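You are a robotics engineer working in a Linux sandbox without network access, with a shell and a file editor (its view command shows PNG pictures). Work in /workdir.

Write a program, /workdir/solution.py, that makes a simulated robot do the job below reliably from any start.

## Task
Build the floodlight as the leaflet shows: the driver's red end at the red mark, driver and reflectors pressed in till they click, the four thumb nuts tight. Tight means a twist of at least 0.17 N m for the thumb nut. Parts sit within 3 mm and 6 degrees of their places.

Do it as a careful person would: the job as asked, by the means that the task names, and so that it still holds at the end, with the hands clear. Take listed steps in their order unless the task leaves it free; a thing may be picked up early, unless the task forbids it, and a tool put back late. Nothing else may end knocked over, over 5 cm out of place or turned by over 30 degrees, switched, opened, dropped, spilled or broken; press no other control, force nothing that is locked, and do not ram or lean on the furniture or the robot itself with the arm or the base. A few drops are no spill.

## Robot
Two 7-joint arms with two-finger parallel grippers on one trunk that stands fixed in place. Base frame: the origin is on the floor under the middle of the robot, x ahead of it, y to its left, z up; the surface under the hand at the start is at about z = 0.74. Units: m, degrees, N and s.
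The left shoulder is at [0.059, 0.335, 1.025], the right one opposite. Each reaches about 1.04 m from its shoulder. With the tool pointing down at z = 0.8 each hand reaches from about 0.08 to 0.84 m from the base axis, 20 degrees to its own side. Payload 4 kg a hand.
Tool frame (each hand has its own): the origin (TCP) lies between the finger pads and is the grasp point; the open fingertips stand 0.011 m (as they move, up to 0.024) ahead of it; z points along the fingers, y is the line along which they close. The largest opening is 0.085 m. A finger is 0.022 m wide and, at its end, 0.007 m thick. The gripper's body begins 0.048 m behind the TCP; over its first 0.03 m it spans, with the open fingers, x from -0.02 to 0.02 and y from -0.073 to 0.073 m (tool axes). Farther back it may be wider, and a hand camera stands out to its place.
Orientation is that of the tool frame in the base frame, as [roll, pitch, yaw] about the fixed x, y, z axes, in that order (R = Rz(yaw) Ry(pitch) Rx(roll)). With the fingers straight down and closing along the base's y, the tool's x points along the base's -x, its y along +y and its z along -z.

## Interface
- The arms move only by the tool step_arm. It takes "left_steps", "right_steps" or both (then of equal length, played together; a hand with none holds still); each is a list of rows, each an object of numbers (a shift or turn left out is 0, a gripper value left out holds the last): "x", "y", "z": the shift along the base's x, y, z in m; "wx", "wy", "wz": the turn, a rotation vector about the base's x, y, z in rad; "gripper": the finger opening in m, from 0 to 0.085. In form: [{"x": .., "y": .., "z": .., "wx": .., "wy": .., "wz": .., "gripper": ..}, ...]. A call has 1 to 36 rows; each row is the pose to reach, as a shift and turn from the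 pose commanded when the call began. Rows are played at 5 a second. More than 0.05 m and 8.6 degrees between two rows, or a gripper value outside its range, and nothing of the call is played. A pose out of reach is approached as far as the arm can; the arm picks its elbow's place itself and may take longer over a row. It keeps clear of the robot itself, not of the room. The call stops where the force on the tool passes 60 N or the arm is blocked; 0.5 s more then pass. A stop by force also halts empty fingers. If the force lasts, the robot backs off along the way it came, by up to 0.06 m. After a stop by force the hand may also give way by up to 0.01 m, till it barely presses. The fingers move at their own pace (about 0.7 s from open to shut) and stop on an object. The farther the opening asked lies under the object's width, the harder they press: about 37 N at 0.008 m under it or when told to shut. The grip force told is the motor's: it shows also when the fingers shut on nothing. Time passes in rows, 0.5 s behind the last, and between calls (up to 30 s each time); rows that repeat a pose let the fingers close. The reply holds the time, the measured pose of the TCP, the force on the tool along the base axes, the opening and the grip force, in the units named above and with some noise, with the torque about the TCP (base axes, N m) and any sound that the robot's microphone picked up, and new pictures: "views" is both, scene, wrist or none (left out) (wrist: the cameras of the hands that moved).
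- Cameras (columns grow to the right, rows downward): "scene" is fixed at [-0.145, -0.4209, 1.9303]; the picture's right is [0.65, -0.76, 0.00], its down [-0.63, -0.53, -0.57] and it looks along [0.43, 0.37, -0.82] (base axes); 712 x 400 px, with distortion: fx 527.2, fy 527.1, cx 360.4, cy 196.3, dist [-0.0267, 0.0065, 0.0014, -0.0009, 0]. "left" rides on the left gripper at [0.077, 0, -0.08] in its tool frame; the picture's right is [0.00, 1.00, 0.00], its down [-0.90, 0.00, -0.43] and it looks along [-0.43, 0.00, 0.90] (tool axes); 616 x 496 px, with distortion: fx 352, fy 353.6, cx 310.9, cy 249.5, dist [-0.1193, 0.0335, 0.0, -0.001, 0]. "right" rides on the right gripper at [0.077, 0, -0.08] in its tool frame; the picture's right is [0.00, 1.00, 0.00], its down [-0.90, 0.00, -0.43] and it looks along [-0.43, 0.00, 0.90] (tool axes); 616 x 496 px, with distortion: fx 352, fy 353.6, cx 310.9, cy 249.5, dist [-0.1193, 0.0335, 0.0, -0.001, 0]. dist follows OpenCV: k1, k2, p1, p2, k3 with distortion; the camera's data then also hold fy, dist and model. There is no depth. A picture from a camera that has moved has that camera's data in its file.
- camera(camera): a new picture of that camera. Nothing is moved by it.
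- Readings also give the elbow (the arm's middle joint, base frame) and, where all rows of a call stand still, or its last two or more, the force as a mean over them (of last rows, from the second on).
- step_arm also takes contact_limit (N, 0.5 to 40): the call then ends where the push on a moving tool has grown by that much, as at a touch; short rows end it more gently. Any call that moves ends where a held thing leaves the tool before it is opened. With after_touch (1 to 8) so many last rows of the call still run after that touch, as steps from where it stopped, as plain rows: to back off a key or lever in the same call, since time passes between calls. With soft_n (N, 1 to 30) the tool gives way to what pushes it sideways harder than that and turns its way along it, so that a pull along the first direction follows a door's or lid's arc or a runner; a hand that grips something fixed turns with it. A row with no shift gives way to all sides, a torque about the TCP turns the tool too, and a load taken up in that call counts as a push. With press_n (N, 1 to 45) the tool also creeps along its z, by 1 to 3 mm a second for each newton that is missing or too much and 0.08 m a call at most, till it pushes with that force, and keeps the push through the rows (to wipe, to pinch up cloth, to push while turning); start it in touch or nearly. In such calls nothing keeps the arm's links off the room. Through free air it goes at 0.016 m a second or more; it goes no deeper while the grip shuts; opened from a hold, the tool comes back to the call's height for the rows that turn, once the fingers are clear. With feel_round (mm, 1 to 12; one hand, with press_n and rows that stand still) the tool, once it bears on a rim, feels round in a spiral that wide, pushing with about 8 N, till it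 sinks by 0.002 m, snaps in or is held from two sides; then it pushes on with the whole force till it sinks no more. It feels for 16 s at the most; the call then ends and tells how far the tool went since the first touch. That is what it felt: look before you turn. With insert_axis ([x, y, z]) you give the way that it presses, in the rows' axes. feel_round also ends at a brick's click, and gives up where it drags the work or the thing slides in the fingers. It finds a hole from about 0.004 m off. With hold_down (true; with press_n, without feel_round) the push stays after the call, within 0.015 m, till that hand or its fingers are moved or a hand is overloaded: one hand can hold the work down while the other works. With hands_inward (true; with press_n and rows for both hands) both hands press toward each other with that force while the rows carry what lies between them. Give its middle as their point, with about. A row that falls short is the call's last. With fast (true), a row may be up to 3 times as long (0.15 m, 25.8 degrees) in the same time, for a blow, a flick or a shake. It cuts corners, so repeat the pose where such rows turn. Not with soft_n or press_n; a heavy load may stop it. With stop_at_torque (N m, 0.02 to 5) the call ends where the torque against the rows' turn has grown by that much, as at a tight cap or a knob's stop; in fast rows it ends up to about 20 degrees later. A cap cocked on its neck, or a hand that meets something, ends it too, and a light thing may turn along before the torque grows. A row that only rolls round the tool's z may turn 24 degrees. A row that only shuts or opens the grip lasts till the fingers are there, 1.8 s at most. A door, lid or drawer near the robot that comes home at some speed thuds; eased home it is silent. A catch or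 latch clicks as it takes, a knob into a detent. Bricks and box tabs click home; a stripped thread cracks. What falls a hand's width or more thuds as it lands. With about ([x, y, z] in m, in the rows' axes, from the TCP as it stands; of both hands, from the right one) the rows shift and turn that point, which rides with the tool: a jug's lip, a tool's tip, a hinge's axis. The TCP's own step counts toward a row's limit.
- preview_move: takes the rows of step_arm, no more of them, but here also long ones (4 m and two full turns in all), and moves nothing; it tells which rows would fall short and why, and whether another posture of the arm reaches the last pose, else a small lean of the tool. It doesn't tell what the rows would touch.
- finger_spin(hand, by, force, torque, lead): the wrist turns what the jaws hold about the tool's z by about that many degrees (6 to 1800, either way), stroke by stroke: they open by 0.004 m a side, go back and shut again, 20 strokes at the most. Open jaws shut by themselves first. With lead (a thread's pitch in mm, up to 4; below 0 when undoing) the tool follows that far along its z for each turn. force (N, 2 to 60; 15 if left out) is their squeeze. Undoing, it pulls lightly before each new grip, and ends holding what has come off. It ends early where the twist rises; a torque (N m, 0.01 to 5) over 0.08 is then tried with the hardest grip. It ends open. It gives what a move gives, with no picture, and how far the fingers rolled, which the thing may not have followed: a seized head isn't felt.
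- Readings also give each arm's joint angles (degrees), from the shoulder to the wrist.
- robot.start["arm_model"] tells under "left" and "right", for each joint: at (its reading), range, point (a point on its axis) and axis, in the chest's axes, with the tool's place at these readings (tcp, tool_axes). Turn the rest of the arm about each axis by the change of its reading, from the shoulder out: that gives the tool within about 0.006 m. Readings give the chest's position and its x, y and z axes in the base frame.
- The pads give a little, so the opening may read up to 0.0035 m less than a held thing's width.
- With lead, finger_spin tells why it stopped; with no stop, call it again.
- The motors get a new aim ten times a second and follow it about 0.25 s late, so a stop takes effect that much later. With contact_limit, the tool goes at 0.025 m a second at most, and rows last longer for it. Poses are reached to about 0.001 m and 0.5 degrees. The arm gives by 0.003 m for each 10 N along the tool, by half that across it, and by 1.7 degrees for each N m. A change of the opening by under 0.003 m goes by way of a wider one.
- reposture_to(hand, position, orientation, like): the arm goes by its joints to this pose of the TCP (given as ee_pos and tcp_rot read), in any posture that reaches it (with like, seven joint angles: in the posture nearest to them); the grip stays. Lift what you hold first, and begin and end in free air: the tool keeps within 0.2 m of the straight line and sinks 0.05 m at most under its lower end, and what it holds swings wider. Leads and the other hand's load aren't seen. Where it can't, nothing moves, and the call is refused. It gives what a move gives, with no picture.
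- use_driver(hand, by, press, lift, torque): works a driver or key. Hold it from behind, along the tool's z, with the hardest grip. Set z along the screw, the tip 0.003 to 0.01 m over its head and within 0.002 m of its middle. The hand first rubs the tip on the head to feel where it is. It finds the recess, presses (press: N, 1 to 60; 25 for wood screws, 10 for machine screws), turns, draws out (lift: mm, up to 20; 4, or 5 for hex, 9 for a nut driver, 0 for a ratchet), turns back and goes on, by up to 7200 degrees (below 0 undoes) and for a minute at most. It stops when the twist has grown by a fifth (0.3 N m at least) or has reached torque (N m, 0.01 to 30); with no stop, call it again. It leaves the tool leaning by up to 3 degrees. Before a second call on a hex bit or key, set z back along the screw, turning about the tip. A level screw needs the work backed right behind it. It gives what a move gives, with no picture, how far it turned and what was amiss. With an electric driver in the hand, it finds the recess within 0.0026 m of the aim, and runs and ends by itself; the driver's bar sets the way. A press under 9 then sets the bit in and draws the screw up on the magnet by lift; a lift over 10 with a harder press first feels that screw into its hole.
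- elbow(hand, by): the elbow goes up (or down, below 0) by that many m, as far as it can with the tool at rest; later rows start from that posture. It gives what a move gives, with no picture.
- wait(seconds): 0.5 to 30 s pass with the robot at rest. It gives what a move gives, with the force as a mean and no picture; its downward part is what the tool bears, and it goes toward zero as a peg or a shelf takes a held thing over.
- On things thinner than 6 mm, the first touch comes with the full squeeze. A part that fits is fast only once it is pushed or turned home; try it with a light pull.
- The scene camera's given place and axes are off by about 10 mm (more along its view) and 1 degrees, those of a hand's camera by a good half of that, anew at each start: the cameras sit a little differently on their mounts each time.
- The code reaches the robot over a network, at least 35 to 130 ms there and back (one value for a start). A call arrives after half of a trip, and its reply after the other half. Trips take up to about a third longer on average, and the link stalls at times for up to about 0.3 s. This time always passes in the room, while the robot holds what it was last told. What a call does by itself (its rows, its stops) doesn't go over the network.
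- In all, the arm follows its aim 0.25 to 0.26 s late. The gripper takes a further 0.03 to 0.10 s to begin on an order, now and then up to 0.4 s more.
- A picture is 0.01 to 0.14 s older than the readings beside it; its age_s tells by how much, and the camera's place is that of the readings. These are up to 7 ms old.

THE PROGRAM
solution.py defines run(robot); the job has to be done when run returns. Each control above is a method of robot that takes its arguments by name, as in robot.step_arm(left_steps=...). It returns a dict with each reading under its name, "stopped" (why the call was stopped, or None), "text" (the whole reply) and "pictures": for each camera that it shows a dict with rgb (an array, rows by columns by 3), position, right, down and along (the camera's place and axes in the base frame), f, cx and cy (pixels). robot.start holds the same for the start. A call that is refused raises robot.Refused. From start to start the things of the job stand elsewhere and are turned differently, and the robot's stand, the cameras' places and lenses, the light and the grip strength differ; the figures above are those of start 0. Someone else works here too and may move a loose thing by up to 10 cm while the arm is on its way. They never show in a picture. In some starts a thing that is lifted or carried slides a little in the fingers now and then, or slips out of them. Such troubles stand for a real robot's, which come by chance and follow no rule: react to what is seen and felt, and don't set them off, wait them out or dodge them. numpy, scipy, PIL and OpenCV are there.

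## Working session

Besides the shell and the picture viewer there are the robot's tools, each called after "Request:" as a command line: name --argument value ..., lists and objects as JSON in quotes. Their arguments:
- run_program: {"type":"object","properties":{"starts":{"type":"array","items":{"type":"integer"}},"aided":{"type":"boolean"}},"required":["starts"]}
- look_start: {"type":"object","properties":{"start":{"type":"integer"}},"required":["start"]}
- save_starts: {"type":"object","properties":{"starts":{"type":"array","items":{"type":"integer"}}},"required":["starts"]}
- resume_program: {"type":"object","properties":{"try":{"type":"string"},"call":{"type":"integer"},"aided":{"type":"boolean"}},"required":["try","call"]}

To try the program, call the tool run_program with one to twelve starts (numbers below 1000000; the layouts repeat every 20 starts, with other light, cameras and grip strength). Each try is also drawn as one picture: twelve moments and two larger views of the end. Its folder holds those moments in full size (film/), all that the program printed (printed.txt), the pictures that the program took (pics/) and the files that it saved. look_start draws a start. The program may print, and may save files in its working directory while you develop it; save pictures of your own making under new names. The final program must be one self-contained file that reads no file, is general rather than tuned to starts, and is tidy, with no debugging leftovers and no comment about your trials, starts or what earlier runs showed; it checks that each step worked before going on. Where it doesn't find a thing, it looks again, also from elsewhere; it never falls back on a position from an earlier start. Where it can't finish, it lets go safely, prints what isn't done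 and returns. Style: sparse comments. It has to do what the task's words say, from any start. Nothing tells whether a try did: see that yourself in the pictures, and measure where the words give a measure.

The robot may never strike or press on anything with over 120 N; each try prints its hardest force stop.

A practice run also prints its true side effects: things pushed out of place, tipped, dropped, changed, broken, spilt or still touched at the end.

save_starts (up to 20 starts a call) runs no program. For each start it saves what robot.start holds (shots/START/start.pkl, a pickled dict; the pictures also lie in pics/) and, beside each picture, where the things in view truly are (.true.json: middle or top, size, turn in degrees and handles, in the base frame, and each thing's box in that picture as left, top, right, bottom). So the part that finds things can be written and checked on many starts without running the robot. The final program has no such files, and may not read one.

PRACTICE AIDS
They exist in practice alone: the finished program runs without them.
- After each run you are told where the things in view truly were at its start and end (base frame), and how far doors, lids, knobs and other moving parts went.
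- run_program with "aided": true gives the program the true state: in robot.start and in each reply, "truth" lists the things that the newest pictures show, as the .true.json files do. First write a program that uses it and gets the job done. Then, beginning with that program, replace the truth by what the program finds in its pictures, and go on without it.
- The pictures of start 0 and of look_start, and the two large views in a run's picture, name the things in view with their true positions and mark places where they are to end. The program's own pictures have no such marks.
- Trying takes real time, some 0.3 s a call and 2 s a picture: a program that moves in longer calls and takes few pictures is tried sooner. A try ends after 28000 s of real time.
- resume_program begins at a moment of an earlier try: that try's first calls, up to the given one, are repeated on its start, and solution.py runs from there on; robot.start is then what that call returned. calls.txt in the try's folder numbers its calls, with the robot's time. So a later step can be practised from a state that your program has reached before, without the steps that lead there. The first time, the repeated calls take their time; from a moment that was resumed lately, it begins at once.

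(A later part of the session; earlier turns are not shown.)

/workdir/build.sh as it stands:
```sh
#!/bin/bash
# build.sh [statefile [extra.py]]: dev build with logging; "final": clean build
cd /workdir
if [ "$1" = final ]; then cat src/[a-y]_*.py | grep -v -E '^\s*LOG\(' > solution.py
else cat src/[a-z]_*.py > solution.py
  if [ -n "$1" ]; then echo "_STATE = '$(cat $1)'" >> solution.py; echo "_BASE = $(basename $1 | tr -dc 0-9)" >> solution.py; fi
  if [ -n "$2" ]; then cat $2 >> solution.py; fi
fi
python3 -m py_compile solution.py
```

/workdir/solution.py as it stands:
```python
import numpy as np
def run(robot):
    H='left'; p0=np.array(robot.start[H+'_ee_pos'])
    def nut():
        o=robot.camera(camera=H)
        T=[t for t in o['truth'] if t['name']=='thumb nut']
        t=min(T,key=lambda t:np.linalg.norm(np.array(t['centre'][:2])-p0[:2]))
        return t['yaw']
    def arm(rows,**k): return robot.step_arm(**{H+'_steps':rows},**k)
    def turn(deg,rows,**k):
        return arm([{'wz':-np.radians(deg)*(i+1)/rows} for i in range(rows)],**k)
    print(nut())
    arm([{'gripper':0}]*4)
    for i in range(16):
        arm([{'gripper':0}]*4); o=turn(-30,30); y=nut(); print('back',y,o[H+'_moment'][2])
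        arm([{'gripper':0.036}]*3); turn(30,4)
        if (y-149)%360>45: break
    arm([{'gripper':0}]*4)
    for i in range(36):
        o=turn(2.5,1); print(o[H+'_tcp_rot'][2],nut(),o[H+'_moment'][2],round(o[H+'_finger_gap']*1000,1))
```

```bash
cd /workdir && cat src/c_vision.py src/d_search.py; cat tmp/s.sh
```

```text
# ---------------------------------------------------------------- pictures

def finger_boxes(gap):
    g = gap / MM / 2
    tip = fingertip(gap) / MM
    parts = ((g - 0.5, g + 9, 12.5, tip - 40, tip + 0.5), (g, g + 15, 12, tip - 40, tip - 14),
             (g, g + 22, 16, tip - 60, tip - 34), (max(0.72 * g, g - 8), 72, 21, -70, tip - 50))
    return np.array([[(-x, min(s * a, s * b), z0), (x, max(s * a, s * b), z1)]
                     for a, b, x, z0, z1 in parts for s in (-1, 1)]) * MM


def fingertip(gap):
    """How far the fingertips stand ahead of the TCP at this opening."""
    return np.interp(gap, (0, 0.025, 0.04, 0.06, 0.085), (0.024, 0.0237, 0.0225, 0.019, 0.011))


def sample(image, uv):
    uv = np.asarray(uv, np.float32)
    out = cv2.remap(image, uv.reshape(len(uv), -1, 2), None, cv2.INTER_LINEAR, borderMode=cv2.BORDER_REPLICATE)
    return out.reshape(uv.shape[:-1] + image.shape[2:])


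class Shot:
    """A hand camera's picture; its pose follows the camera's current mount estimate."""

    def __init__(self, picture, arm):
        self.arm, self.gap, self.reading = arm, arm.gap, arm.pose
        self.rgb = cv2.GaussianBlur(np.float32(picture['rgb'] * arm.balance), (0, 0), 0.6)
        self.focal = np.array([picture['f'], picture.get('fy', picture['f'])])
        self.centre = np.array([picture['cx'], picture['cy']])
        self.dist = np.array(picture.get('dist', np.zeros(5)), float)
        self.given = camera_pose(picture)
        self.tool = self.given @ inv(arm.mount)

    @property
    def pose(self):
        return self.given @ self.arm.mount_error

    def pixels(self, local):
        depth = np.maximum(local[..., 2], 1e-3)
        a, b = np.clip(local[..., 0] / depth, -2, 2), np.clip(local[..., 1] / depth, -2, 2)
        k1, k2, p1, p2, k3 = self.dist
        r = a * a + b * b
        s = 1 + r * (k1 + r * (k2 + r * k3))
        return np.stack([a * s + 2 * p1 * a * b + p2 * (r + 2 * a * a),
                         b * s + p1 * (r + 2 * b * b) + 2 * p2 * a * b], -1) * self.focal + self.centre

    def project(self, points):
        return self.pixels(apply(inv(self.pose), points))

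    def inside(self, uv, margin=4):
        return ((uv > margin) & (uv < np.array(self.rgb.shape[1::-1]) - 1 - margin)).all(-1)

    def plan(self, corner, cell, size, z):
        """The picture laid onto a level grid at height z (rows along x), and where that is valid."""
        grid = np.array([[0, cell, corner[0]], [cell, 0, corner[1]], [0, 0, z], [0, 0, 1]])
        K = np.array([[self.focal[0], 0, self.centre[0]], [0, self.focal[1], self.centre[1]], [0, 0, 1]])
        maps = cv2.initUndistortRectifyMap(K, self.dist, np.eye(3), inv(inv(self.pose)[:3] @ grid), size[::-1], cv2.CV_32FC1)
        clear = np.ones(self.rgb.shape[:2], np.uint8)
        for corners in finger_boxes(self.gap):
            uv = self.project(apply(self.tool, list(itertools.product(*corners.T))))
            cv2.fillConvexPoly(clear, cv2.convexHull(uv.astype(np.int32)), 0)
        soft = cv2.GaussianBlur(self.rgb, (0, 0), 0.4 * cell * self.focal[0] / (self.pose[2, 3] - z))
        return cv2.remap(soft, *maps, cv2.INTER_LINEAR), cv2.remap(clear, *maps, cv2.INTER_NEAREST) > 0


def colour_balance(rgb):
    """The gains that undo a camera's colour cast, judged by the green bench top."""
    pixels = cv2.blur(np.float32(rgb), (5, 5)).reshape(-1, 3)
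    r, g, b = pixels.T
    top = pixels[(r < 0.92 * g) & (b < 1.2 * g) & (g > 40) & (g < 220)]
    return (0.79, 1, 1.02) / np.median(top / top[:, 1:2], 0) if len(top) > 5000 else 1


def coloured(rgb, colour):
    r, g, b = np.moveaxis(rgb + 3, -1, 0)
    tests = {
        'red': lambda: (np.maximum(g, b) < 0.72 * r) & (abs(g - b) < 0.14 * r),
        'blue': lambda: (r < 0.75 * b) & (g < 0.86 * b),
        'yellow': lambda: (np.minimum(r, g) - b > 0.3 * np.maximum(r, g)) & (g > 0.68 * r),
        'brass': lambda: (b < 0.9 * g) & (r > 0.95 * g),
        'tawny': lambda: (b < 0.56 * r) & (g > 1.15 * b) | coloured(rgb, 'yellow'),
        'warm': lambda: (r > 1.02 * b) & (r >= 0.98 * g),
        'grey': lambda: (r > 0.88 * g) & (b > 0.87 * r),
        'dark': lambda: coloured(rgb, 'grey') & (g < 150),
        'green': lambda: (r < 0.88 * g) & (b < 1.2 * g),
        'wood': lambda: (b < 0.85 * r) & (g > 0.62 * r) & (b > 0.52 * g),
        'ground': lambda: coloured(rgb, 'green') | coloured(rgb, 'wood')}
    return tests[colour]()


def camera_pose(picture):
    axes = np.column_stack([picture[k] for k in ('right', 'down', 'along')])
    return pose(picture['position'], Rotation.from_matrix(axes).as_rotvec())


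class Thing:
    def __init__(self, shape, where):
        self.shape, self.pose = shape, where
        self.seat = None  # its pose in the housing, once it is built in

    @property
    def middle(self):
        return apply(self.pose, (0, 0, self.shape.size[2] / 2))

    @property
    def foot(self):
        return apply(self.pose, hull_points(self.shape))[:, 2].min()

    @property
    def overturned(self):
        return tilt_of(self.pose) > 40

    @property
    def looks(self):
        return self.shape.fallen if self.overturned else self.shape


def in_sight(shot, thing, points, others):
    """Indices of those of the thing's points that nothing known hides in the shot."""
    world = apply(thing.pose, points)
    local = apply(inv(shot.pose), world)
    keep = np.flatnonzero(shot.inside(shot.pixels(local)) & (local[:, 2] > 0.03))
    covers = [(shot.tool, finger_boxes(shot.gap)), (thing.pose, thing.looks.boxes)]
    covers += [(o.pose, o.shape.boxes) for o in others
               if o is not thing and apart(o.pose, thing.pose) < o.shape.radius + thing.shape.radius + 0.05]
    for where, boxes in covers:
        if len(keep):
            T = inv(where)
            keep = keep[~blocked(apply(T, shot.pose[:3, 3]), apply(T, world[keep]), boxes)]
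    return keep


def paint_match(shot, thing, others=()):
    """The share of the thing's worst-matching colour that the shot shows where it should be."""
    shares = []
    for colour, points in thing.looks.paint:
        seen = points[in_sight(shot, thing, points, others)]
        if len(seen) > 3:
            shares.append(coloured(sample(shot.rgb, shot.project(apply(thing.pose, seen))), colour).mean())
    return min(shares, default=0.0)


def visible_edges(shot, thing, others):
    """The thing's edge points that the shot can show: camera coordinates, pixels, normals and rows."""
    edges = thing.looks.edges
    to_camera = inv(shot.pose) @ thing.pose
    eye = inv(to_camera)[:3, 3]
    points, along = edges[:, :3].copy(), edges[:, 3:6]
    points += edges[:, 9:10] * unit(np.cross(along, eye - points))
    side_shows = np.sum(np.cross(along, (0, 0, 1)) * (eye - points), 1) > 0
    points[:, 2] -= edges[:, 11] * side_shows
    local = apply(to_camera, points)
    uv = shot.pixels(local)
    keep = in_sight(shot, thing, points, others)
    step = unit(shot.pixels(local[keep] + 1e-4 * along[keep] @ to_camera[:3, :3].T) - uv[keep])
    return local[keep], uv[keep], np.c_[step[:, 1], -step[:, 0]], edges[keep]


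def find_edges(shot, uv, normal, edges, reach):
    """Searches along each normal; gives the offset of the best edge (px) and its strength."""
    offsets = np.arange(-np.ceil(reach) - 2.5, np.ceil(reach) + 2.6, 0.5)
    line_uv = uv[:, None] + offsets[:, None] * normal[:, None]
    aside = np.c_[-normal[:, 1], normal[:, 0]][:, None]
    profile = sum(sample(shot.rgb, line_uv + k * aside) for k in (-1.2, 0, 1.2)) / 3
    slope = (profile[:, 6:-2] - profile[:, 2:-6]) / 2
    crest = (2 * profile[:, 4:-4] - profile[:, 8:] - profile[:, :-8]) / 4
    tone = edges[:, None, 6:9]
    signed = np.sum(np.where(edges[:, None, 10:11] > 0, crest, slope) * tone, 2)
    response = np.where(tone.any(2), signed, norm(slope, axis=2))
    before, here, after = response[:, :-2], response[:, 1:-1], response[:, 2:]
    offsets = offsets[5:-5]
    merit = np.sqrt(np.maximum(here, 0)) * ((here >= before) & (here > after)) * np.exp(-(offsets / reach) ** 2)
    pick = np.arange(len(uv)), merit.argmax(1)
    a, b, c = before[pick], here[pick], after[pick]
    shift = np.clip(0.25 * (c - a) / np.maximum(2 * b - a - c, 1e-6), -0.25, 0.25)
    return offsets[pick[1]] + shift, np.where(merit[pick] > 0, b, 0)


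def adjust(shots, things, freedom, reaches, others=(), cameras=()):
    """Moves the things (and the mounts of the given cameras) till their edges match the shots.

    freedom: the expected error of each thing along and about its own axes (mm, degrees).
    reaches: how far edges are sought in each round (mm). Gives (share, count) of matching points per thing.
    """
    first = [t.pose.copy() for t in things]
    scale = np.repeat([MM, np.pi / 180], 3)
    stiffness = np.concatenate([np.asarray(freedom) * scale] * len(things)
                               + [np.repeat([6.0, 0.7], 3) * scale] * len(cameras)) ** -2.0
    for reach in reaches:
        H = np.diag(stiffness)
        g = -stiffness * np.concatenate([twist(inv(a) @ t.pose) for a, t in zip(first, things)]
                                        + [twist(c.mount_error) for c in cameras])
        tally = np.zeros((len(things), 2))
        for (i, thing), shot in itertools.product(enumerate(things), shots):
            local, uv, normal, edges = visible_edges(shot, thing, others)
            if len(uv) < 8:
                continue
            span = max(2.0, reach * MM * shot.focal[0] / np.median(local[:, 2]))
            miss, strength = find_edges(shot, uv, normal, edges, span)
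            weight = np.clip((strength - 1.5) / 8, 0, 1) / (1 + (miss / (0.3 * span)) ** 2)
            tally[i] += np.sum((strength > 2.5) & (abs(miss) < 1.0)), len(uv)
            rise = np.column_stack([np.sum((shot.pixels(local + d) - uv) * normal, 1) for d in np.eye(3) * 1e-5]) / 1e-5
            to_thing = inv(thing.pose) @ shot.pose
            turned = rise @ to_thing[:3, :3].T
            J, index = np.c_[turned, np.cross(apply(to_thing, local), turned)], np.arange(6) + 6 * i
            if shot.arm in cameras:
                J = np.c_[J, -rise, -np.cross(local, rise)]
                index = np.r_[index, np.arange(6) + 6 * (len(things) + cameras.index(shot.arm))]
            H[np.ix_(index, index)] += J.T @ (J * weight[:, None])
            g[index] += J.T @ (weight * miss)
        steps = [pose(s[:3], s[3:]) for s in np.linalg.solve(H, g).reshape(-1, 6)]
        for thing, step in zip(things, steps):
            thing.pose = thing.pose @ step
        for camera, step in zip(cameras, steps[len(things):]):
            camera.mount_error = camera.mount_error @ step
    return [(good / max(seen, 1), int(good)) for good, seen in tally]


# ---------------------------------------------------------------- finding things

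def direction_field(plan, valid):
    """Edge directions as complex numbers of doubled angle and a length of at most 1."""
    slope = (cv2.Sobel(plan, cv2.CV_32F, 0, 1) + 1j * cv2.Sobel(plan, cv2.CV_32F, 1, 0)) / 8
    return (slope ** 2).sum(2) / ((abs(slope) ** 2).sum(2) + 40) * ndimage.binary_erosion(valid, iterations=2)


def scan(shots, shape, near, radius, lift):
    """Slides the shape's outline and colours over each shot; gives the hits as (score, shot, pose)."""
    cell = float(np.clip(shape.radius / 25, 1.4 * MM, 3 * MM))
    half = np.full(2, radius + shape.radius + 0.01) if near is not None else np.array([0.27, 0.35])
    size = tuple(fft.next_fast_len(int(2 * h / cell)) for h in half)
    base = lift + (TABLE + shape.lies if near is None else near[2, 3])
    flat = shape.edges[shape.edges[:, 5] == 0]
    high = flat[:, 2] > flat[:, 2].min() + 0.01
    layers = [(None, rows[:, :3], -(rows[:, 3] + 1j * rows[:, 4]) ** 2 / len(flat))
              for rows in (flat[high], flat[~high]) if len(rows) > len(flat) / 4]
    layers += [(colour, points, np.full(len(points), 0.4 / len(points) / len(shape.paint))) for colour, points in shape.paint]
    corners, spectra = [], []
    for shot in shots:
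        eye, ahead = shot.pose[:3, 3], shot.pose[:3, :3] @ (0, -0.17, 1)
        middle = (eye + ahead * (base - eye[2]) / ahead[2]) if near is None else near[:3, 3]
        corners.append(middle[:2] - np.array(size) * cell / 2)
        plans = [shot.plan(corners[-1], cell, size, base + points[:, 2].mean()) for _, points, _ in layers]
        spectra.append([fft.fft2((coloured(plan, colour) & valid if colour else direction_field(plan, valid)).astype(np.complex64))
                        for (plan, valid), (colour, _, _) in zip(plans, layers)])
    best, best_yaw = np.zeros((2, len(shots), *size), np.float32)
    for yaw in np.arange(0, 360 / shape.turns, np.degrees(2.6 * cell / shape.radius)) if shape.turns else [0]:
        kernels = []
        for colour, points, values in layers:
            kernel = np.zeros(size, np.complex64)
            cells = np.round(apply(at(yaw=yaw), points)[:, :2] / cell).astype(int)
            np.add.at(kernel, tuple(cells.T), values * (1 if colour else np.exp(2j * np.radians(yaw))))
            kernels.append(fft.fft2(kernel).conj())
        for k, spectrum in enumerate(spectra):
            score = fft.ifft2(sum(s * kernel for s, kernel in zip(spectrum, kernels))).real
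            best_yaw[k][score > best[k]] = yaw
            best[k] = np.maximum(best[k], score)
    hits = []
    for shot, corner, score, yaws in zip(shots, corners, best, best_yaw):
        peaks = (score == ndimage.maximum_filter(score, int(shape.radius / cell))) & (score > 0.4)
        for i, j in np.argwhere(peaks):
            where = at(*(corner + cell * np.array([i, j])), base, float(yaws[i, j]))
            if near is None or apart(where, near) < radius:
                hits.append((float(score[i, j]), shot, where))
    return hits


def best_fit(shots, thing, guesses, freedom, reaches, others=()):
    """Fits the thing from each guess and keeps the pose that matches most edge points."""
    results = []
    for guess in guesses:
        thing.pose = guess
        results.append((*adjust(shots, [thing], freedom, reaches, others)[0], thing.pose))
    share, points, thing.pose = max(results, key=lambda r: r[0] * r[1])
    return share, points


def leanings(where, degrees, count=6):
    return [where] + [where @ pose(rotvec=np.radians(degrees) * np.array([np.cos(a), np.sin(a), 0]))
                      for a in np.arange(count) * 2 * np.pi / count]


def polish(shots, thing, others):
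    """Shakes a fit loose from neighbouring edges and shadows till it gains no more."""
    nudges = [at(*shift) for shift in np.vstack([np.zeros(3), np.eye(3), -np.eye(3)]) * 3 * MM]
    for side, rise in itertools.product(np.vstack([np.eye(3)[:2], -np.eye(3)[:2]]), (-6 * MM, 6 * MM)):
        hinge = at(*side * thing.shape.size / 2)
        nudges.append(hinge @ pose(rotvec=np.cross(side, (0, 0, rise)) / abs(side @ thing.shape.size)) @ inv(hinge))
    before, share = -1, 0
    while share > before + 0.02:
        before = share
        share, points = best_fit(shots, thing, [thing.pose @ T for T in nudges], (4, 4, 4, 8, 8, 4), (2, 1.5, 1, 1, 0.7), others)
    return share, points


def triangulate(shots, thing, eye, others):
    """Finds how far along its line of sight the thing lies; it may rest on something."""
    first, freedom = thing.pose, (3, 3, 6, 1, 1, 3)
    if best_fit(shots, thing, [first], freedom, (2, 2, 1), others)[0] < 0.55 and len(shots) > 1:
        ray = eye - first[:3, 3]
        heights = np.arange(TABLE - 0.008, TABLE + 0.07, 0.005) - first[2, 3]
        best_fit(shots, thing, [first] + [at(*ray * h / ray[2]) @ first for h in heights], freedom, (2, 1), others)


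def find(shots, shape, count, others=(), near=None, radius=0.02, credible=lambda thing: True):
    """Up to count things of this shape that are not among the others already."""
    found, tried = [], []
    # A large outline matches only at about its true height.
    lifts = np.arange(-16, 41 if near is None and shape.lies else 17, 8) * MM if shape.large else [0]
    hits = [hit for lift in lifts for hit in scan(shots, shape, near, radius, lift)]
    for score, shot, where in sorted(hits, key=lambda hit: -hit[0]):
        taken = found + [o for o in others if o.shape is shape]
        if any(apart(where, t.pose) < 0.7 * shape.size[1] for t in taken) or sum(apart(where, T) < 0.01 for T in tried) > 2:
            continue
        tried.append(where)
        thing = Thing(shape, where)
        share, points = best_fit([shot], thing, [where], (8, 8, 8, 1, 1, 6), (3, 3, 2, 2, 1, 1), others)
        if shape in (COVER, SEAL) and share < 0.8:
            share, points = best_fit([shot], thing, leanings(thing.pose, 8), (8, 8, 8, 4, 4, 6), (4, 3, 3, 2, 2, 1, 1), others)
        painted = paint_match(shot, thing, others) > 0.4 or min(share, score) > 0.78
        if share > 0.5 and points > min(0.25 * len(shape.edges), 150) and painted:
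            triangulate([s for s in shots if s.arm is shot.arm], thing, shot.pose[:3, 3], others)
            if credible(thing):
                found.append(thing)
        LOG('   cand', shape.name, round(score, 2), shot.n, thing.pose[:3, 3] * 1000, round(share, 2), points, round(paint_match(shot, thing, others), 2), thing in found)
        if len(found) == count or len(tried) > 6 * count + 6:
            break
    return found


def find_boards(shots, others):
    boards = []
    for score, _, where in sorted(scan(shots, BOARD, None, 0, 0), key=lambda hit: -hit[0]):
        if score > 0.75 and all(apart(where, b.pose) > 0.2 for b in boards):
            board = Thing(BOARD, where)
            if best_fit(shots, board, [where], (8, 8, 0.1, 0.03, 0.03, 3), (6, 4, 3, 2, 2), others)[0] > 0.5 or score > 0.9:
                boards.append(board)
    return boards


def scan_fallen(shot, shape, spots):
    """Tries each of the shape's resting poses at some close-set spots; gives the likeliest poses."""
    middle = spots.mean(0)
    slide = np.float32(shot.project(spots) - shot.project(middle))
    soft = cv2.GaussianBlur(shot.rgb, (0, 0), 0.2 / norm(shot.pose[:3, 3] - middle))
    field = direction_field(soft, np.ones(soft.shape[:2]))
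    field = np.float32(np.dstack([field.imag, field.real]))
    masks = {colour: np.float32(coloured(soft, colour)) for colour, _ in shape.paint + shape.fallen.paint}
    hits = {}
    for (k, rest), yaw in itertools.product(enumerate(shape.rests), np.arange(0, 360, np.degrees(0.004 / shape.radius))):
        thing = Thing(shape, at(*middle, yaw) @ rest)
        _, uv, normal, _ = visible_edges(shot, thing, ())
        marks = [(colour, shot.project(apply(thing.pose, points[in_sight(shot, thing, points, ())][::2])))
                 for colour, points in thing.looks.paint]
        if len(uv) > 20 and all(len(points) for _, points in marks):
            doubled = np.float32(np.c_[2 * normal.prod(1), normal[:, 1] ** 2 - normal[:, 0] ** 2])
            score = np.einsum('knc,kc->n', sample(field, np.float32(uv)[:, None] + slide), doubled) / len(uv)
            score += np.min([sample(masks[colour], np.float32(points)[:, None] + slide).mean(0) for colour, points in marks], 0) / 2
            if k not in hits or score.max() > hits[k][0]:
                hits[k] = score.max(), at(*spots[score.argmax()], yaw) @ rest
    return [where for _, where in sorted(hits.values(), key=lambda hit: -hit[0])[:4]]


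def best_views(shots, thing, others):
    top = apply(inv(thing.pose), [thing.pose[:3, 3] + (0, 0, 0.045)])
    views = [s for s in shots if len(in_sight(s, thing, top, others)) and s.inside(s.project(thing.pose[:3, 3]))]
    return sorted(views, key=lambda s: norm((s.pose[:3, 3] - thing.pose[:3, 3]) * (2, 2, 1)))[:5]


def likeness(shots, thing, guesses, others):
    """Fits the thing freely and rates how well its edges and colours match; a clear match gives about 1."""
    share, points = best_fit(shots, thing, guesses, (4, 4, 4, 8, 8, 6), (2.5, 2, 1.5, 1, 1, 0.7), others)
    if thing.foot < TABLE - 0.006 or any(o.shape is thing.shape and norm(o.middle - thing.middle) < 0.015
                                         for o in others if o is not thing):
        return 0
    views = max(len(shots), 2)
    shown = min(1, points / (0.2 * views * len(thing.looks.edges)))
    return share * shown + sum(paint_match(shot, thing, others) for shot in shots) / (3 * views)


def find_fallen(shots, shape, centre, others):
    """Yields (likeness, thing) for the likeliest resting poses near the centre."""
    steps = np.arange(-0.03, 0.03, 2 * MM)
    spots = centre + list(itertools.product(steps, steps, [0]))
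    spots = spots[np.all([distance_to(o, spots + (0, 0, 0.014)) > 0.007 for o in others], 0)]
    views = best_views(shots, Thing(shape, at(*centre)), others) if len(spots) else []
    for shot in views:
        if coloured(sample(shot.rgb, shot.project(2 * spots - centre)), shape.fallen.paint[0][0]).any():
            for where in scan_fallen(shot, shape, spots):
                thing, ray = Thing(shape, where), shot.pose[:3, 3] - where[:3, 3]
                guesses = [at(*ray * height * MM / ray[2]) @ where for height in (-4, 2, 9, 16)]
                yield likeness(views, thing, guesses, others), thing


def fit_in_fingers(shot, shape, in_hand):
    """Fits a part at the fingertips, given about where it is in the tool frame; gives (share, pose).

    A larger slip is believed only where it matches clearly better than a smaller one.
    """
    thing, guess = Thing(HELD_CUP if shape is CUP else shape, None), shot.tool @ in_hand
    slips = [shot.tool @ pose((x, 0, z), (0, a, 0)) @ in_hand
             for x in (0, -0.005, 0.005) for z in (0, -0.005, 0.005) for a in (0, -0.2, 0.2)]
    fine, wide = (1, 1, 0.7, 0.5), (2, 1.5, 1, 0.7, 0.5)
    if shape.turns:
        stages = [([guess], (1, 0.5, 0.5, 0.3, 0.5, 0.5), fine, 0.8), ([guess], (3, 1, 3, 0.5, 4, 1.5), wide, 0.8)]
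    else:  # a round part rolls between the fingers, and one shot tells its distance poorly
        rolled = [shot.tool @ at(x * MM) @ in_hand for x in (0, -2, 2)]
        stages = [([guess], (1, 0.5, 0.1, 0.2, 0.2, 0.1), fine, 0.6),
                  (rolled, (2, 1, 0.1, 0.2, 0.2, 0.1), wide, 0.48 if shape is CUP else 0.72)]
    best = -1, guess
    for guesses, freedom, reaches, enough in stages + [(slips, (4, 1, 4, 0.5, 8, 2), (3, *wide), 0)]:
        share, _ = best_fit([shot], thing, guesses, freedom, reaches)
        LOG('     stage', round(share, 2), twist(inv(guess) @ thing.pose) * 1000)
        if share > best[0] + 0.06:
            best = share, thing.pose
        if best[0] > enough and norm(best[1][:3, 3] - guess[:3, 3]) < 2.3 * MM:
            break
    return best


def calibrate(arm, shots, anchors):
    """Finds how the hand camera really sits, from shots of the same things from all sides; tells whether it could."""
    sightings = []
    for k, anchor in enumerate(anchors):
        marks = anchor.shape.edges[::len(anchor.shape.edges) // 6, :3]
        near = at(*anchor.pose[:2, 3], TABLE + anchor.shape.lies)
        for shot in shots:
            for seen in find([shot], anchor.shape, 1, near=near, radius=0.035):
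                turn = yaw_of(anchor.pose) - yaw_of(seen.pose)
                same_way = at(yaw=turn - wrap(turn, 360 / anchor.shape.turns))
                sightings.append((k, marks, shot, shot.project(apply(seen.pose @ same_way, marks))))
    if len({id(s[2]) for s in sightings}) < 4:
        return False
    scale = np.tile(np.repeat([6 * MM, 0.012], 3), len(anchors) + 1)

    def corrections(x):
        return [pose(s[:3], s[3:]) for s in (x * scale).reshape(-1, 6)]

    def misses(x):
        *shifts, error = corrections(x)
        return np.concatenate([x] + [(s.pixels(apply(inv(s.given @ error) @ anchors[k].pose @ shifts[k], marks)) - uv).ravel()
                                     for k, marks, s, uv in sightings])

    *shifts, arm.mount_error = corrections(optimize.least_squares(misses, 0 * scale, loss='soft_l1').x)
    for anchor, shift in zip(anchors, shifts):
        anchor.pose = anchor.pose @ shift
    LOG('init', arm.side, len(sightings), twist(arm.mount_error) * 1000)
    matches = adjust(shots, anchors, (5, 5, 5, 0.3, 0.3, 3), (2, 1, 1), anchors, [arm])
    LOG('fine', arm.side, len(sightings), twist(arm.mount_error) * 1000, [round(m[0], 2) for m in matches])
    return max(matches)[0] > 0.65


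#!/bin/bash
# summary of runs
for d in /workdir/runs/$1_*; do echo "== $(basename $d)"; grep -v -E "cand|stage|   fallen" $d/log.txt | awk '
/^(driver|LED|reflector|seal|cover|thumb)/ {cur=$0; shown=0; next}
function show(){ if(!shown&&cur){print "["cur"]"; shown=1}; print substr($0,1,150)}
/^  held/ {if($3<0.62) show(); next}
/^  (seen|before|seated)/ {if($2<0.68) show(); next}
/^  housing/ {if($2<0.52) show(); next}
/^  grasp cost/ {if($3>1.5) show(); next}
/^  pressed/ {if($2==5) show(); next}
/^  thread True/ {next}
/^  spun/ {if($3<0.55) show(); next}
/heard: snap/ {next}
/doubtful \[\]/ {next}
/twist at the wrist/ {next}
/^(init|fine|stock|  gap)/ {next}
/twists/ {tw=tw" "$(NF-3)$(NF-2)$(NF-1)NF-2; sq=$NF; next}
{show()}
END {print "twists" tw, "grip", sq}'; done
```

```bash
cd /workdir && ./build.sh
```

```text
(no output)
```

Request:
run_program --starts '[61,62,63,64,65,66,67,68,69,70]'

```text
start 61: the program ran to its end; ended at 1864 s after 641 calls; force stops 0; side effects: none; picture: runs/028_start61/film.png
truly, at the start (base frame, m): floodlight housing middle [0.462, 0.156, 0.772], turned -146.0 degrees; led module middle [0.445, -0.043, 0.759], turned -90.0 degrees; led module middle [0.445, -0.115, 0.759], turned -90.0 degrees; led module middle [0.445, -0.187, 0.759], turned -90.0 degrees; seal frame middle [0.322, 0.472, 0.76], turned -96.0 degrees; glazed cover middle [0.496, 0.476, 0.778], turned -90.0 degrees; led driver middle [0.529, -0.08, 0.758], turned 68.0 degrees; reflector cup middle [0.265, 0.275, 0.749], turned 44.0 degrees; reflector cup middle [0.256, 0.128, 0.749], turned -18.0 degrees; reflector cup middle [0.462, -0.284, 0.749], turned 151.0 degrees; thumb nut middle [0.243, 0.021, 0.748], turned 142.0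 degrees; thumb nut middle [0.314, -0.104, 0.754], turned 85.0 degrees; thumb nut middle [0.379, -0.119, 0.754], turned 63.0 degrees; thumb nut middle [0.383, -0.21, 0.754], turned -140.0 degrees; address label middle [0.545, -0.395, 0.815], turned -90.0 degrees; label feeder middle [0.571, -0.395, 0.777], turned -90.0 degrees
truly, at the end (base frame, m): floodlight housing middle [0.462, 0.154, 0.772], turned -146.0 degrees; led module middle [0.483, 0.213, 0.763], turned -146.0 degrees; led module middle [0.442, 0.184, 0.763], turned -146.0 degrees; led module middle [0.401, 0.157, 0.763], turned -146.0 degrees; seal frame middle [0.455, 0.166, 0.788], turned -146.0 degrees; glazed cover middle [0.455, 0.166, 0.811], turned -146.0 degrees; led driver middle [0.474, 0.136, 0.77], turned -146.0 degrees; reflector cup middle [0.442, 0.184, 0.776], turned -50.0 degrees; reflector cup middle [0.483, 0.213, 0.776], turned -59.0 degrees; reflector cup middle [0.401, 0.157, 0.776], turned 177.0 degrees; thumb nut middle [0.56, 0.164, 0.805], turned 159.0 degrees; thumb nut middle [0.417, 0.067, 0.805], turned 128.0 degrees; thumb nut middle [0.491, 0.265, 0.805], turned 125.0 degrees; thumb nut middle [0.349, 0.169, 0.805], turned -90.0 degrees; floodlight cover board middle [0.397, 0.464, 0.749], turned -96.0 degrees; red banana plug middle [0.469, -0.71, 0.746], turned 0.0 degrees
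Looking again: the reflector is not seen in the fingers.
The floodlight is built.

start 62: the program ran to its end; ended at 1794 s after 580 calls; force stops 0; side effects: none; picture: runs/028_start62/film.png
truly, at the start (base frame, m): floodlight housing middle [0.408, 0.238, 0.772], turned 10.0 degrees; led module middle [0.487, -0.012, 0.759], turned -94.0 degrees; led module middle [0.482, -0.084, 0.759], turned -94.0 degrees; led module middle [0.476, -0.155, 0.759], turned -94.0 degrees; seal frame middle [0.4, 0.512, 0.76], turned -91.0 degrees; glazed cover middle [0.564, 0.51, 0.778], turned -91.0 degrees; led driver middle [0.553, -0.089, 0.758], turned -94.0 degrees; reflector cup middle [0.582, 0.093, 0.749], turned -88.0 degrees; reflector cup middle [0.469, 0.083, 0.749], turned 32.0 degrees; reflector cup middle [0.393, -0.206, 0.749], turned 47.0 degrees; thumb nut middle [0.385, 0.085, 0.748], turned -131.0 degrees; thumb nut middle [0.318, -0.04, 0.754], turned 140.0 degrees; thumb nut middle [0.332, -0.1, 0.754], turned 86.0 degrees; thumb nut middle [0.399, -0.127, 0.754], turned -88.0 degrees; address label middle [0.595, -0.345, 0.815], turned -90.0 degrees; floodlight parts board middle [0.442, -0.081, 0.747], turned -94.0 degrees
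truly, at the end (base frame, m): floodlight housing middle [0.407, 0.239, 0.772], turned 9.0 degrees; led module middle [0.463, 0.212, 0.763], turned 10.0 degrees; led module middle [0.413, 0.203, 0.763], turned 10.0 degrees; led module middle [0.364, 0.195, 0.763], turned 10.0 degrees; seal frame middle [0.409, 0.226, 0.788], turned 9.0 degrees; glazed cover middle [0.409, 0.225, 0.811], turned 9.0 degrees; led driver middle [0.404, 0.26, 0.77], turned 10.0 degrees; reflector cup middle [0.413, 0.203, 0.776], turned 4.0 degrees; reflector cup middle [0.364, 0.195, 0.776], turned 116.0 degrees; reflector cup middle [0.463, 0.212, 0.776], turned 176.0 degrees; thumb nut middle [0.484, 0.299, 0.805], turned -80.0 degrees; thumb nut middle [0.504, 0.179, 0.805], turned -145.0 degrees; thumb nut middle [0.315, 0.271, 0.805], turned 119.0 degrees; thumb nut middle [0.335, 0.15, 0.805], turned -45.0 degrees; floodlight cover board middle [0.476, 0.511, 0.749], turned -91.0 degrees; red banana plug middle [0.519, -0.66, 0.746], turned 0.0 degrees
The floodlight is built.

start 63: the program ran to its end; ended at 1764 s after 597 calls; force stops 0; side effects: none; picture: runs/028_start63/film.png
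truly, at the start (base frame, m): floodlight housing middle [0.466, 0.202, 0.772], turned -110.0 degrees; led module middle [0.434, 0.007, 0.759], turned -92.0 degrees; led module middle [0.431, -0.065, 0.759], turned -92.0 degrees; led module middle [0.429, -0.137, 0.759], turned -92.0 degrees; seal frame middle [0.326, 0.478, 0.76], turned -79.0 degrees; glazed cover middle [0.487, 0.509, 0.778], turned -79.0 degrees; led driver middle [0.602, -0.055, 0.752], turned 107.0 degrees; reflector cup middle [0.359, -0.282, 0.749], turned -84.0 degrees; reflector cup middle [0.362, 0.008, 0.755], turned -69.0 degrees; reflector cup middle [0.498, -0.051, 0.755], turned -34.0 degrees; thumb nut middle [0.249, 0.235, 0.748], turned -61.0 degrees; thumb nut middle [0.296, 0.015, 0.754], turned -178.0 degrees; thumb nut middle [0.251, -0.025, 0.754], turned -56.0 degrees; thumb nut middle [0.349, -0.122, 0.754], turned -158.0 degrees; address label middle [0.545, -0.345, 0.815], turned -90.0 degrees; label feeder middle [0.571, -0.345, 0.777], turned -90.0 degrees
truly, at the end (base frame, m): floodlight housing middle [0.467, 0.201, 0.772], turned -111.0 degrees; led module middle [0.451, 0.261, 0.763], turned -111.0 degrees; led module middle [0.416, 0.167, 0.763], turned -111.0 degrees; led module middle [0.433, 0.214, 0.763], turned -111.0 degrees; seal frame middle [0.455, 0.206, 0.788], turned -111.0 degrees; glazed cover middle [0.454, 0.206, 0.811], turned -110.0 degrees; led driver middle [0.488, 0.193, 0.77], turned -110.0 degrees; reflector cup middle [0.416, 0.167, 0.776], turned -82.0 degrees; reflector cup middle [0.451, 0.261, 0.776], turned -75.0 degrees; reflector cup middle [0.433, 0.214, 0.776], turned -47.0 degrees; thumb nut middle [0.367, 0.147, 0.805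], turned -65.0 degrees; thumb nut middle [0.427, 0.308, 0.805], turned -108.0 degrees; thumb nut middle [0.541, 0.265, 0.805], turned 49.0 degrees; thumb nut middle [0.481, 0.104, 0.805], turned -146.0 degrees; floodlight cover board middle [0.401, 0.493, 0.749], turned -79.0 degrees; red banana plug middle [0.469, -0.661, 0.746], turned 0.0 degrees
The floodlight is built.

start 64: the program ran to its end; ended at 2059 s after 698 calls; force stops 0; side effects: none; picture: runs/028_start64/film.png
truly, at the start (base frame, m): floodlight housing middle [0.441, 0.235, 0.772], turned -169.0 degrees; led module middle [0.528, -0.01, 0.759], turned -90.0 degrees; led module middle [0.528, -0.082, 0.759], turned -90.0 degrees; led module middle [0.528, -0.154, 0.759], turned -90.0 degrees; seal frame middle [0.406, 0.494, 0.76], turned -89.0 degrees; glazed cover middle [0.591, 0.524, 0.778], turned 90.0 degrees; led driver middle [0.6, -0.082, 0.758], turned -90.0 degrees; reflector cup middle [0.407, 0.088, 0.749], turned -127.0 degrees; reflector cup middle [0.636, 0.234, 0.749], turned 147.0 degrees; reflector cup middle [0.437, -0.125, 0.755], turned 165.0 degrees; thumb nut middle [0.414, 0.009, 0.754], turned 44.0 degrees; thumb nut middle [0.38, -0.055, 0.754], turned 90.0 degrees; thumb nut middle [0.38, -0.109, 0.754], turned 90.0 degrees; thumb nut middle [0.56, -0.263, 0.748], turned 121.0 degrees; floodlight parts board middle [0.488, -0.082, 0.747], turned -90.0 degrees; address label middle [0.645, -0.345, 0.815], turned -90.0 degrees
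truly, at the end (base frame, m): floodlight housing middle [0.439, 0.234, 0.772], turned -170.0 degrees; led module middle [0.482, 0.278, 0.763], turned 10.0 degrees; led module middle [0.433, 0.269, 0.763], turned 9.0 degrees; led module middle [0.384, 0.261, 0.763], turned 9.0 degrees; seal frame middle [0.437, 0.248, 0.788], turned 10.0 degrees; glazed cover middle [0.436, 0.248, 0.811], turned -171.0 degrees; led driver middle [0.443, 0.212, 0.77], turned -170.0 degrees; reflector cup middle [0.482, 0.278, 0.776], turned -20.0 degrees; reflector cup middle [0.433, 0.269, 0.776], turned -136.0 degrees; reflector cup middle [0.384, 0.261, 0.776], turned -81.0 degrees; thumb nut middle [0.532, 0.202, 0.805], turned 73.0 degrees; thumb nut middle [0.362, 0.173, 0.805], turned 120.0 degrees; thumb nut middle [0.511, 0.323, 0.805], turned 160.0 degrees; thumb nut middle [0.342, 0.294, 0.805], turned -35.0 degrees; floodlight cover board middle [0.482, 0.495, 0.749], turned -89.0 degrees; red banana plug middle [0.569, -0.661, 0.746], turned 0.0 degrees
Looking again: the right hand lost its part.
Looking again: the fingers met something beside the thumb nut.
The floodlight is built.

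start 65: the program ran to its end; ended at 1722 s after 556 calls; force stops 0; side effects: none; picture: runs/028_start65/film.png
truly, at the start (base frame, m): floodlight housing middle [0.505, 0.195, 0.772], turned -111.0 degrees; led module middle [0.495, 0.007, 0.759], turned -90.0 degrees; led module middle [0.495, -0.065, 0.759], turned -90.0 degrees; led module middle [0.495, -0.137, 0.759], turned -90.0 degrees; seal frame middle [0.381, 0.505, 0.76], turned -95.0 degrees; glazed cover middle [0.599, 0.572, 0.774], turned 60.0 degrees; led driver middle [0.598, -0.117, 0.758], turned 95.0 degrees; reflector cup middle [0.331, 0.196, 0.749], turned -155.0 degrees; reflector cup middle [0.572, 0.025, 0.755], turned 111.0 degrees; reflector cup middle [0.331, -0.233, 0.749], turned -144.0 degrees; thumb nut middle [0.304, 0.025, 0.754], turned 50.0 degrees; thumb nut middle [0.305, -0.077, 0.754], turned 41.0 degrees; thumb nut middle [0.347, -0.092, 0.754], turned 90.0 degrees; thumb nut middle [0.41, -0.24, 0.748], turned 140.0 degrees; address label middle [0.595, -0.345, 0.815], turned -90.0 degrees; label feeder middle [0.621, -0.345, 0.777], turned -90.0 degrees
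truly, at the end (base frame, m): floodlight housing middle [0.505, 0.194, 0.772], turned -111.0 degrees; led module middle [0.443, 0.156, 0.767], turned -78.0 degrees; led module middle [0.495, -0.065, 0.759], turned -90.0 degrees; seal frame middle [0.381, 0.505, 0.76], turned -95.0 degrees; glazed cover middle [0.599, 0.572, 0.774], turned 60.0 degrees; led driver middle [0.525, 0.187, 0.77], turned -111.0 degrees; reflector cup middle [0.331, 0.196, 0.749], turned -155.0 degrees; reflector cup middle [0.572, 0.025, 0.755], turned 111.0 degrees; thumb nut middle [0.304, 0.025, 0.754], turned 50.0 degrees; thumb nut middle [0.305, -0.077, 0.754], turned 41.0 degrees; thumb nut middle [0.347, -0.092, 0.754], turned 90.0 degrees; floodlight cover board middle [0.457, 0.499, 0.749], turned -95.0 degrees; red banana plug middle [0.519, -0.66, 0.746], turned 0.0 degrees; red banana plug middle [0.561, -0.66, 0.746], turned 0.0 degrees; red patch lead middle [0.54, -0.773, 0.742]; address label middle [0.595, -0.345, 0.815], turned -90.0 degrees
Looking again: the left hand lost its part.
Looking again: the left hand lost its part.
Looking again: the fingers met something beside the LED module.
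Looking again: the fingers met something beside the LED module.
Looking again: the fingers met something beside the LED module.
Looking again: the fingers met something beside the LED module.
Looking again: the fingers met something beside the LED module.
Looking again: the fingers met something beside the LED module.
Stopped: the LED module could not be fitted.
Not done: LED module, LED module, LED module, reflector, reflector, reflector, seal frame, cover, thumb nut, thumb nut, thumb nut, thumb nut.

start 66: the program ran to its end; ended at 1785 s after 591 calls; force stops 0; side effects: none; picture: runs/028_start66/film.png
truly, at the start (base frame, m): floodlight housing middle [0.437, 0.195, 0.772], turned 178.0 degrees; led module middle [0.545, -0.043, 0.759], turned -90.0 degrees; led module middle [0.545, -0.115, 0.759], turned -90.0 degrees; led module middle [0.545, -0.187, 0.759], turned -90.0 degrees; seal frame middle [0.429, 0.415, 0.76], turned -90.0 degrees; glazed cover middle [0.634, 0.367, 0.777], turned -90.0 degrees; led driver middle [0.617, -0.115, 0.758], turned -90.0 degrees; reflector cup middle [0.717, -0.138, 0.749], turned -92.0 degrees; reflector cup middle [0.488, -0.203, 0.755], turned -171.0 degrees; reflector cup middle [0.433, 0.066, 0.749], turned -11.0 degrees; thumb nut middle [0.354, 0.031, 0.748], turned 9.0 degrees; thumb nut middle [0.461, -0.042, 0.754], turned -140.0 degrees; thumb nut middle [0.327, -0.142, 0.748], turned 58.0 degrees; thumb nut middle [0.404, -0.169, 0.754], turned -45.0 degrees; floodlight parts board middle [0.505, -0.115, 0.747], turned -90.0 degrees; address label middle [0.645, -0.395, 0.815], turned -90.0 degrees
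truly, at the end (base frame, m): floodlight housing middle [0.437, 0.195, 0.772], turned 178.0 degrees; led module middle [0.488, 0.229, 0.763], turned -2.0 degrees; led module middle [0.439, 0.231, 0.763], turned -2.0 degrees; led module middle [0.389, 0.233, 0.763], turned -2.0 degrees; seal frame middle [0.438, 0.21, 0.788], turned -2.0 degrees; glazed cover middle [0.438, 0.209, 0.811], turned -2.0 degrees; led driver middle [0.436, 0.173, 0.77], turned 178.0 degrees; reflector cup middle [0.389, 0.233, 0.776], turned 11.0 degrees; reflector cup middle [0.439, 0.231, 0.776], turned -68.0 degrees; reflector cup middle [0.488, 0.229, 0.776], turned 84.0 degrees; thumb nut middle [0.349, 0.152, 0.805], turned 25.0 degrees; thumb nut middle [0.354, 0.273, 0.805], turned -175.0 degrees; thumb nut middle [0.521, 0.145, 0.805], turned -20.0 degrees; floodlight cover board middle [0.505, 0.415, 0.749], turned -90.0 degrees; red banana plug middle [0.569, -0.71, 0.746], turned 0.0 degrees; red banana plug middle [0.611, -0.71, 0.746], turned 0.0 degrees
The floodlight is built.

start 67: the program ran to its end; ended at 1889 s after 659 calls; force stops 0; side effects: none; picture: runs/028_start67/film.png
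truly, at the start (base frame, m): floodlight housing middle [0.542, 0.06, 0.772], turned -19.0 degrees; led module middle [0.545, -0.143, 0.759], turned -90.0 degrees; led module middle [0.545, -0.215, 0.759], turned -90.0 degrees; led module middle [0.545, -0.287, 0.759], turned -90.0 degrees; seal frame middle [0.433, 0.338, 0.76], turned -92.0 degrees; glazed cover middle [0.653, 0.394, 0.777], turned 177.0 degrees; led driver middle [0.631, -0.254, 0.758], turned 115.0 degrees; reflector cup middle [0.425, -0.428, 0.749], turned -62.0 degrees; reflector cup middle [0.511, -0.4, 0.749], turned -53.0 degrees; reflector cup middle [0.469, -0.287, 0.755], turned 90.0 degrees; thumb nut middle [0.327, -0.022, 0.748], turned -124.0 degrees; thumb nut middle [0.447, -0.118, 0.754], turned 36.0 degrees; thumb nut middle [0.42, -0.244, 0.754], turned -110.0 degrees; thumb nut middle [0.397, -0.296, 0.754], turned 90.0 degrees; address label middle [0.645, -0.495, 0.815], turned -90.0 degrees; label feeder middle [0.671, -0.495, 0.777], turned -90.0 degrees
truly, at the end (base frame, m): floodlight housing middle [0.543, 0.06, 0.772], turned -19.0 degrees; led module middle [0.484, 0.043, 0.763], turned -19.0 degrees; led module middle [0.531, 0.027, 0.763], turned -19.0 degrees; led module middle [0.578, 0.009, 0.763], turned -20.0 degrees; seal frame middle [0.538, 0.047, 0.788], turned -19.0 degrees; glazed cover middle [0.539, 0.047, 0.811], turned 161.0 degrees; led driver middle [0.55, 0.081, 0.77], turned -20.0 degrees; reflector cup middle [0.578, 0.009, 0.776], turned 54.0 degrees; reflector cup middle [0.484, 0.043, 0.776], turned 56.0 degrees; reflector cup middle [0.531, 0.027, 0.776], turned -177.0 degrees; thumb nut middle [0.639, 0.076, 0.805], turned -88.0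 degrees; thumb nut middle [0.599, -0.039, 0.805], turned 51.0 degrees; thumb nut middle [0.437, 0.018, 0.805], turned -79.0 degrees; thumb nut middle [0.477, 0.133, 0.805], turned 113.0 degrees; address label middle [0.645, -0.495, 0.815], turned -90.0 degrees; floodlight cover board middle [0.509, 0.335, 0.749], turned -92.0 degrees
Looking again: the driver is no longer between the fingers.
The floodlight is built.

start 68: the program ran to its end; ended at 2064 s after 713 calls; force stops 0; side effects: none; picture: runs/028_start68/film.png
truly, at the start (base frame, m): floodlight housing middle [0.34, 0.032, 0.772], turned -76.0 degrees; led module middle [0.445, -0.143, 0.759], turned -90.0 degrees; led module middle [0.445, -0.215, 0.759], turned -90.0 degrees; led module middle [0.445, -0.287, 0.759], turned -90.0 degrees; seal frame middle [0.321, 0.338, 0.76], turned -93.0 degrees; glazed cover middle [0.484, 0.329, 0.778], turned -93.0 degrees; led driver middle [0.506, -0.185, 0.758], turned 83.0 degrees; reflector cup middle [0.57, 0.093, 0.749], turned -40.0 degrees; reflector cup middle [0.513, -0.366, 0.749], turned 166.0 degrees; reflector cup middle [0.41, -0.365, 0.749], turned 100.0 degrees; thumb nut middle [0.23, -0.152, 0.75], turned 165.0 degrees; thumb nut middle [0.252, -0.218, 0.754], turned -33.0 degrees; thumb nut middle [0.29, -0.268, 0.754], turned -95.0 degrees; thumb nut middle [0.315, -0.427, 0.748], turned 170.0 degrees; address label middle [0.545, -0.495, 0.815], turned -90.0 degrees; label feeder middle [0.571, -0.495, 0.777], turned -90.0 degrees
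truly, at the end (base frame, m): floodlight housing middle [0.342, 0.035, 0.772], turned -77.0 degrees; led module middle [0.295, 0.075, 0.763], turned -77.0 degrees; led module middle [0.307, 0.027, 0.763], turned -77.0 degrees; led module middle [0.318, -0.022, 0.763], turned -77.0 degrees; seal frame middle [0.328, 0.031, 0.788], turned -77.0 degrees; glazed cover middle [0.327, 0.032, 0.811], turned -77.0 degrees; led driver middle [0.363, 0.04, 0.77], turned -77.0 degrees; reflector cup middle [0.295, 0.075, 0.776], turned -34.0 degrees; reflector cup middle [0.318, -0.022, 0.776], turned -144.0 degrees; reflector cup middle [0.307, 0.027, 0.776], turned 149.0 degrees; thumb nut middle [0.287, -0.066, 0.805], turned -80.0 degrees; thumb nut middle [0.249, 0.102, 0.805], turned 11.0 degrees; thumb nut middle [0.406, -0.038, 0.805], turned -65.0 degrees; address label middle [0.545, -0.495, 0.815], turned -90.0 degrees; label feeder middle [0.571, -0.495, 0.777], turned -90.0 degrees; red banana plug middle [0.469, -0.81, 0.746], turned 0.0 degrees
Looking again: the thumb nut is no longer between the fingers.
The floodlight is built.

start 69: the program ran to its end; ended at 1825 s after 581 calls; force stops 0; side effects: none; picture: runs/028_start69/film.png
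truly, at the start (base frame, m): floodlight housing middle [0.566, 0.025, 0.772], turned 176.0 degrees; led module middle [0.548, -0.146, 0.759], turned -87.0 degrees; led module middle [0.551, -0.218, 0.759], turned -87.0 degrees; led module middle [0.554, -0.29, 0.759], turned -87.0 degrees; seal frame middle [0.439, 0.386, 0.76], turned -101.0 degrees; glazed cover middle [0.687, 0.402, 0.776], turned -108.0 degrees; led driver middle [0.608, -0.184, 0.758], turned 78.0 degrees; reflector cup middle [0.369, -0.396, 0.749], turned 118.0 degrees; reflector cup middle [0.648, -0.29, 0.755], turned -77.0 degrees; reflector cup middle [0.386, 0.072, 0.749], turned -72.0 degrees; thumb nut middle [0.468, -0.144, 0.754], turned 163.0 degrees; thumb nut middle [0.336, -0.237, 0.75], turned -14.0 degrees; thumb nut middle [0.388, -0.262, 0.754], turned -136.0 degrees; thumb nut middle [0.431, -0.308, 0.754], turned 93.0 degrees; floodlight parts board middle [0.511, -0.22, 0.747], turned -87.0 degrees; address label middle [0.645, -0.495, 0.815], turned -90.0 degrees
truly, at the end (base frame, m): floodlight housing middle [0.564, 0.024, 0.772], turned 175.0 degrees; led module middle [0.617, 0.056, 0.763], turned -4.0 degrees; led module middle [0.568, 0.06, 0.763], turned -5.0 degrees; led module middle [0.518, 0.065, 0.763], turned -5.0 degrees; seal frame middle [0.565, 0.037, 0.788], turned -5.0 degrees; glazed cover middle [0.565, 0.038, 0.811], turned -4.0 degrees; led driver middle [0.563, 0.002, 0.77], turned 175.0 degrees; reflector cup middle [0.518, 0.065, 0.776], turned -119.0 degrees; reflector cup middle [0.568, 0.06, 0.776], turned 31.0 degrees; reflector cup middle [0.617, 0.056, 0.776], turned 20.0 degrees; thumb nut middle [0.475, -0.016, 0.805], turned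 170.0 degrees; thumb nut middle [0.485, 0.106, 0.805], turned 83.0 degrees; thumb nut middle [0.656, 0.092, 0.805], turned -78.0 degrees; thumb nut middle [0.646, -0.03, 0.805], turned 92.0 degrees; address label middle [0.645, -0.495, 0.815], turned -90.0 degrees; floodlight cover board middle [0.514, 0.372, 0.749], turned -101.0 degrees
The floodlight is built.

start 70: the program ran to its end; ended at 1645 s after 534 calls; force stops 0; side effects: none; picture: runs/028_start70/film.png
truly, at the start (base frame, m): floodlight housing middle [0.428, 0.166, 0.772], turned -93.0 degrees; led module middle [0.437, -0.046, 0.759], turned -89.0 degrees; led module middle [0.439, -0.118, 0.759], turned -89.0 degrees; led module middle [0.441, -0.19, 0.759], turned -89.0 degrees; seal frame middle [0.306, 0.431, 0.76], turned -93.0 degrees; glazed cover middle [0.5, 0.485, 0.777], turned 94.0 degrees; led driver middle [0.605, -0.042, 0.752], turned -68.0 degrees; reflector cup middle [0.257, -0.052, 0.755], turned 122.0 degrees; reflector cup middle [0.285, 0.22, 0.749], turned -36.0 degrees; reflector cup middle [0.586, 0.076, 0.749], turned 134.0 degrees; thumb nut middle [0.394, 0.023, 0.748], turned 71.0 degrees; thumb nut middle [0.34, -0.117, 0.754], turned -161.0 degrees; thumb nut middle [0.255, -0.134, 0.754], turned 11.0 degrees; thumb nut middle [0.378, -0.187, 0.754], turned -86.0 degrees; floodlight parts board middle [0.399, -0.119, 0.747], turned -89.0 degrees; address label middle [0.545, -0.395, 0.815], turned -90.0 degrees
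truly, at the end (base frame, m): floodlight housing middle [0.428, 0.166, 0.772], turned -93.0 degrees; led module middle [0.395, 0.218, 0.763], turned -93.0 degrees; led module middle [0.392, 0.168, 0.763], turned -93.0 degrees; led module middle [0.39, 0.118, 0.763], turned -93.0 degrees; seal frame middle [0.413, 0.167, 0.788], turned -93.0 degrees; glazed cover middle [0.414, 0.167, 0.811], turned 87.0 degrees; led driver middle [0.45, 0.164, 0.77], turned -93.0 degrees; reflector cup middle [0.395, 0.218, 0.776], turned 150.0 degrees; reflector cup middle [0.39, 0.118, 0.776], turned -77.0 degrees; reflector cup middle [0.392, 0.168, 0.776], turned 131.0 degrees; thumb nut middle [0.479, 0.249, 0.805], turned 106.0 degrees; thumb nut middle [0.357, 0.256, 0.805], turned -106.0 degrees; thumb nut middle [0.348, 0.084, 0.805], turned 104.0 degrees; floodlight cover board middle [0.382, 0.427, 0.749], turned -93.0 degrees; red banana plug middle [0.469, -0.71, 0.746], turned 0.0 degrees; red banana plug middle [0.511, -0.71, 0.746], turned 0.0 degrees
The floodlight is built.
```

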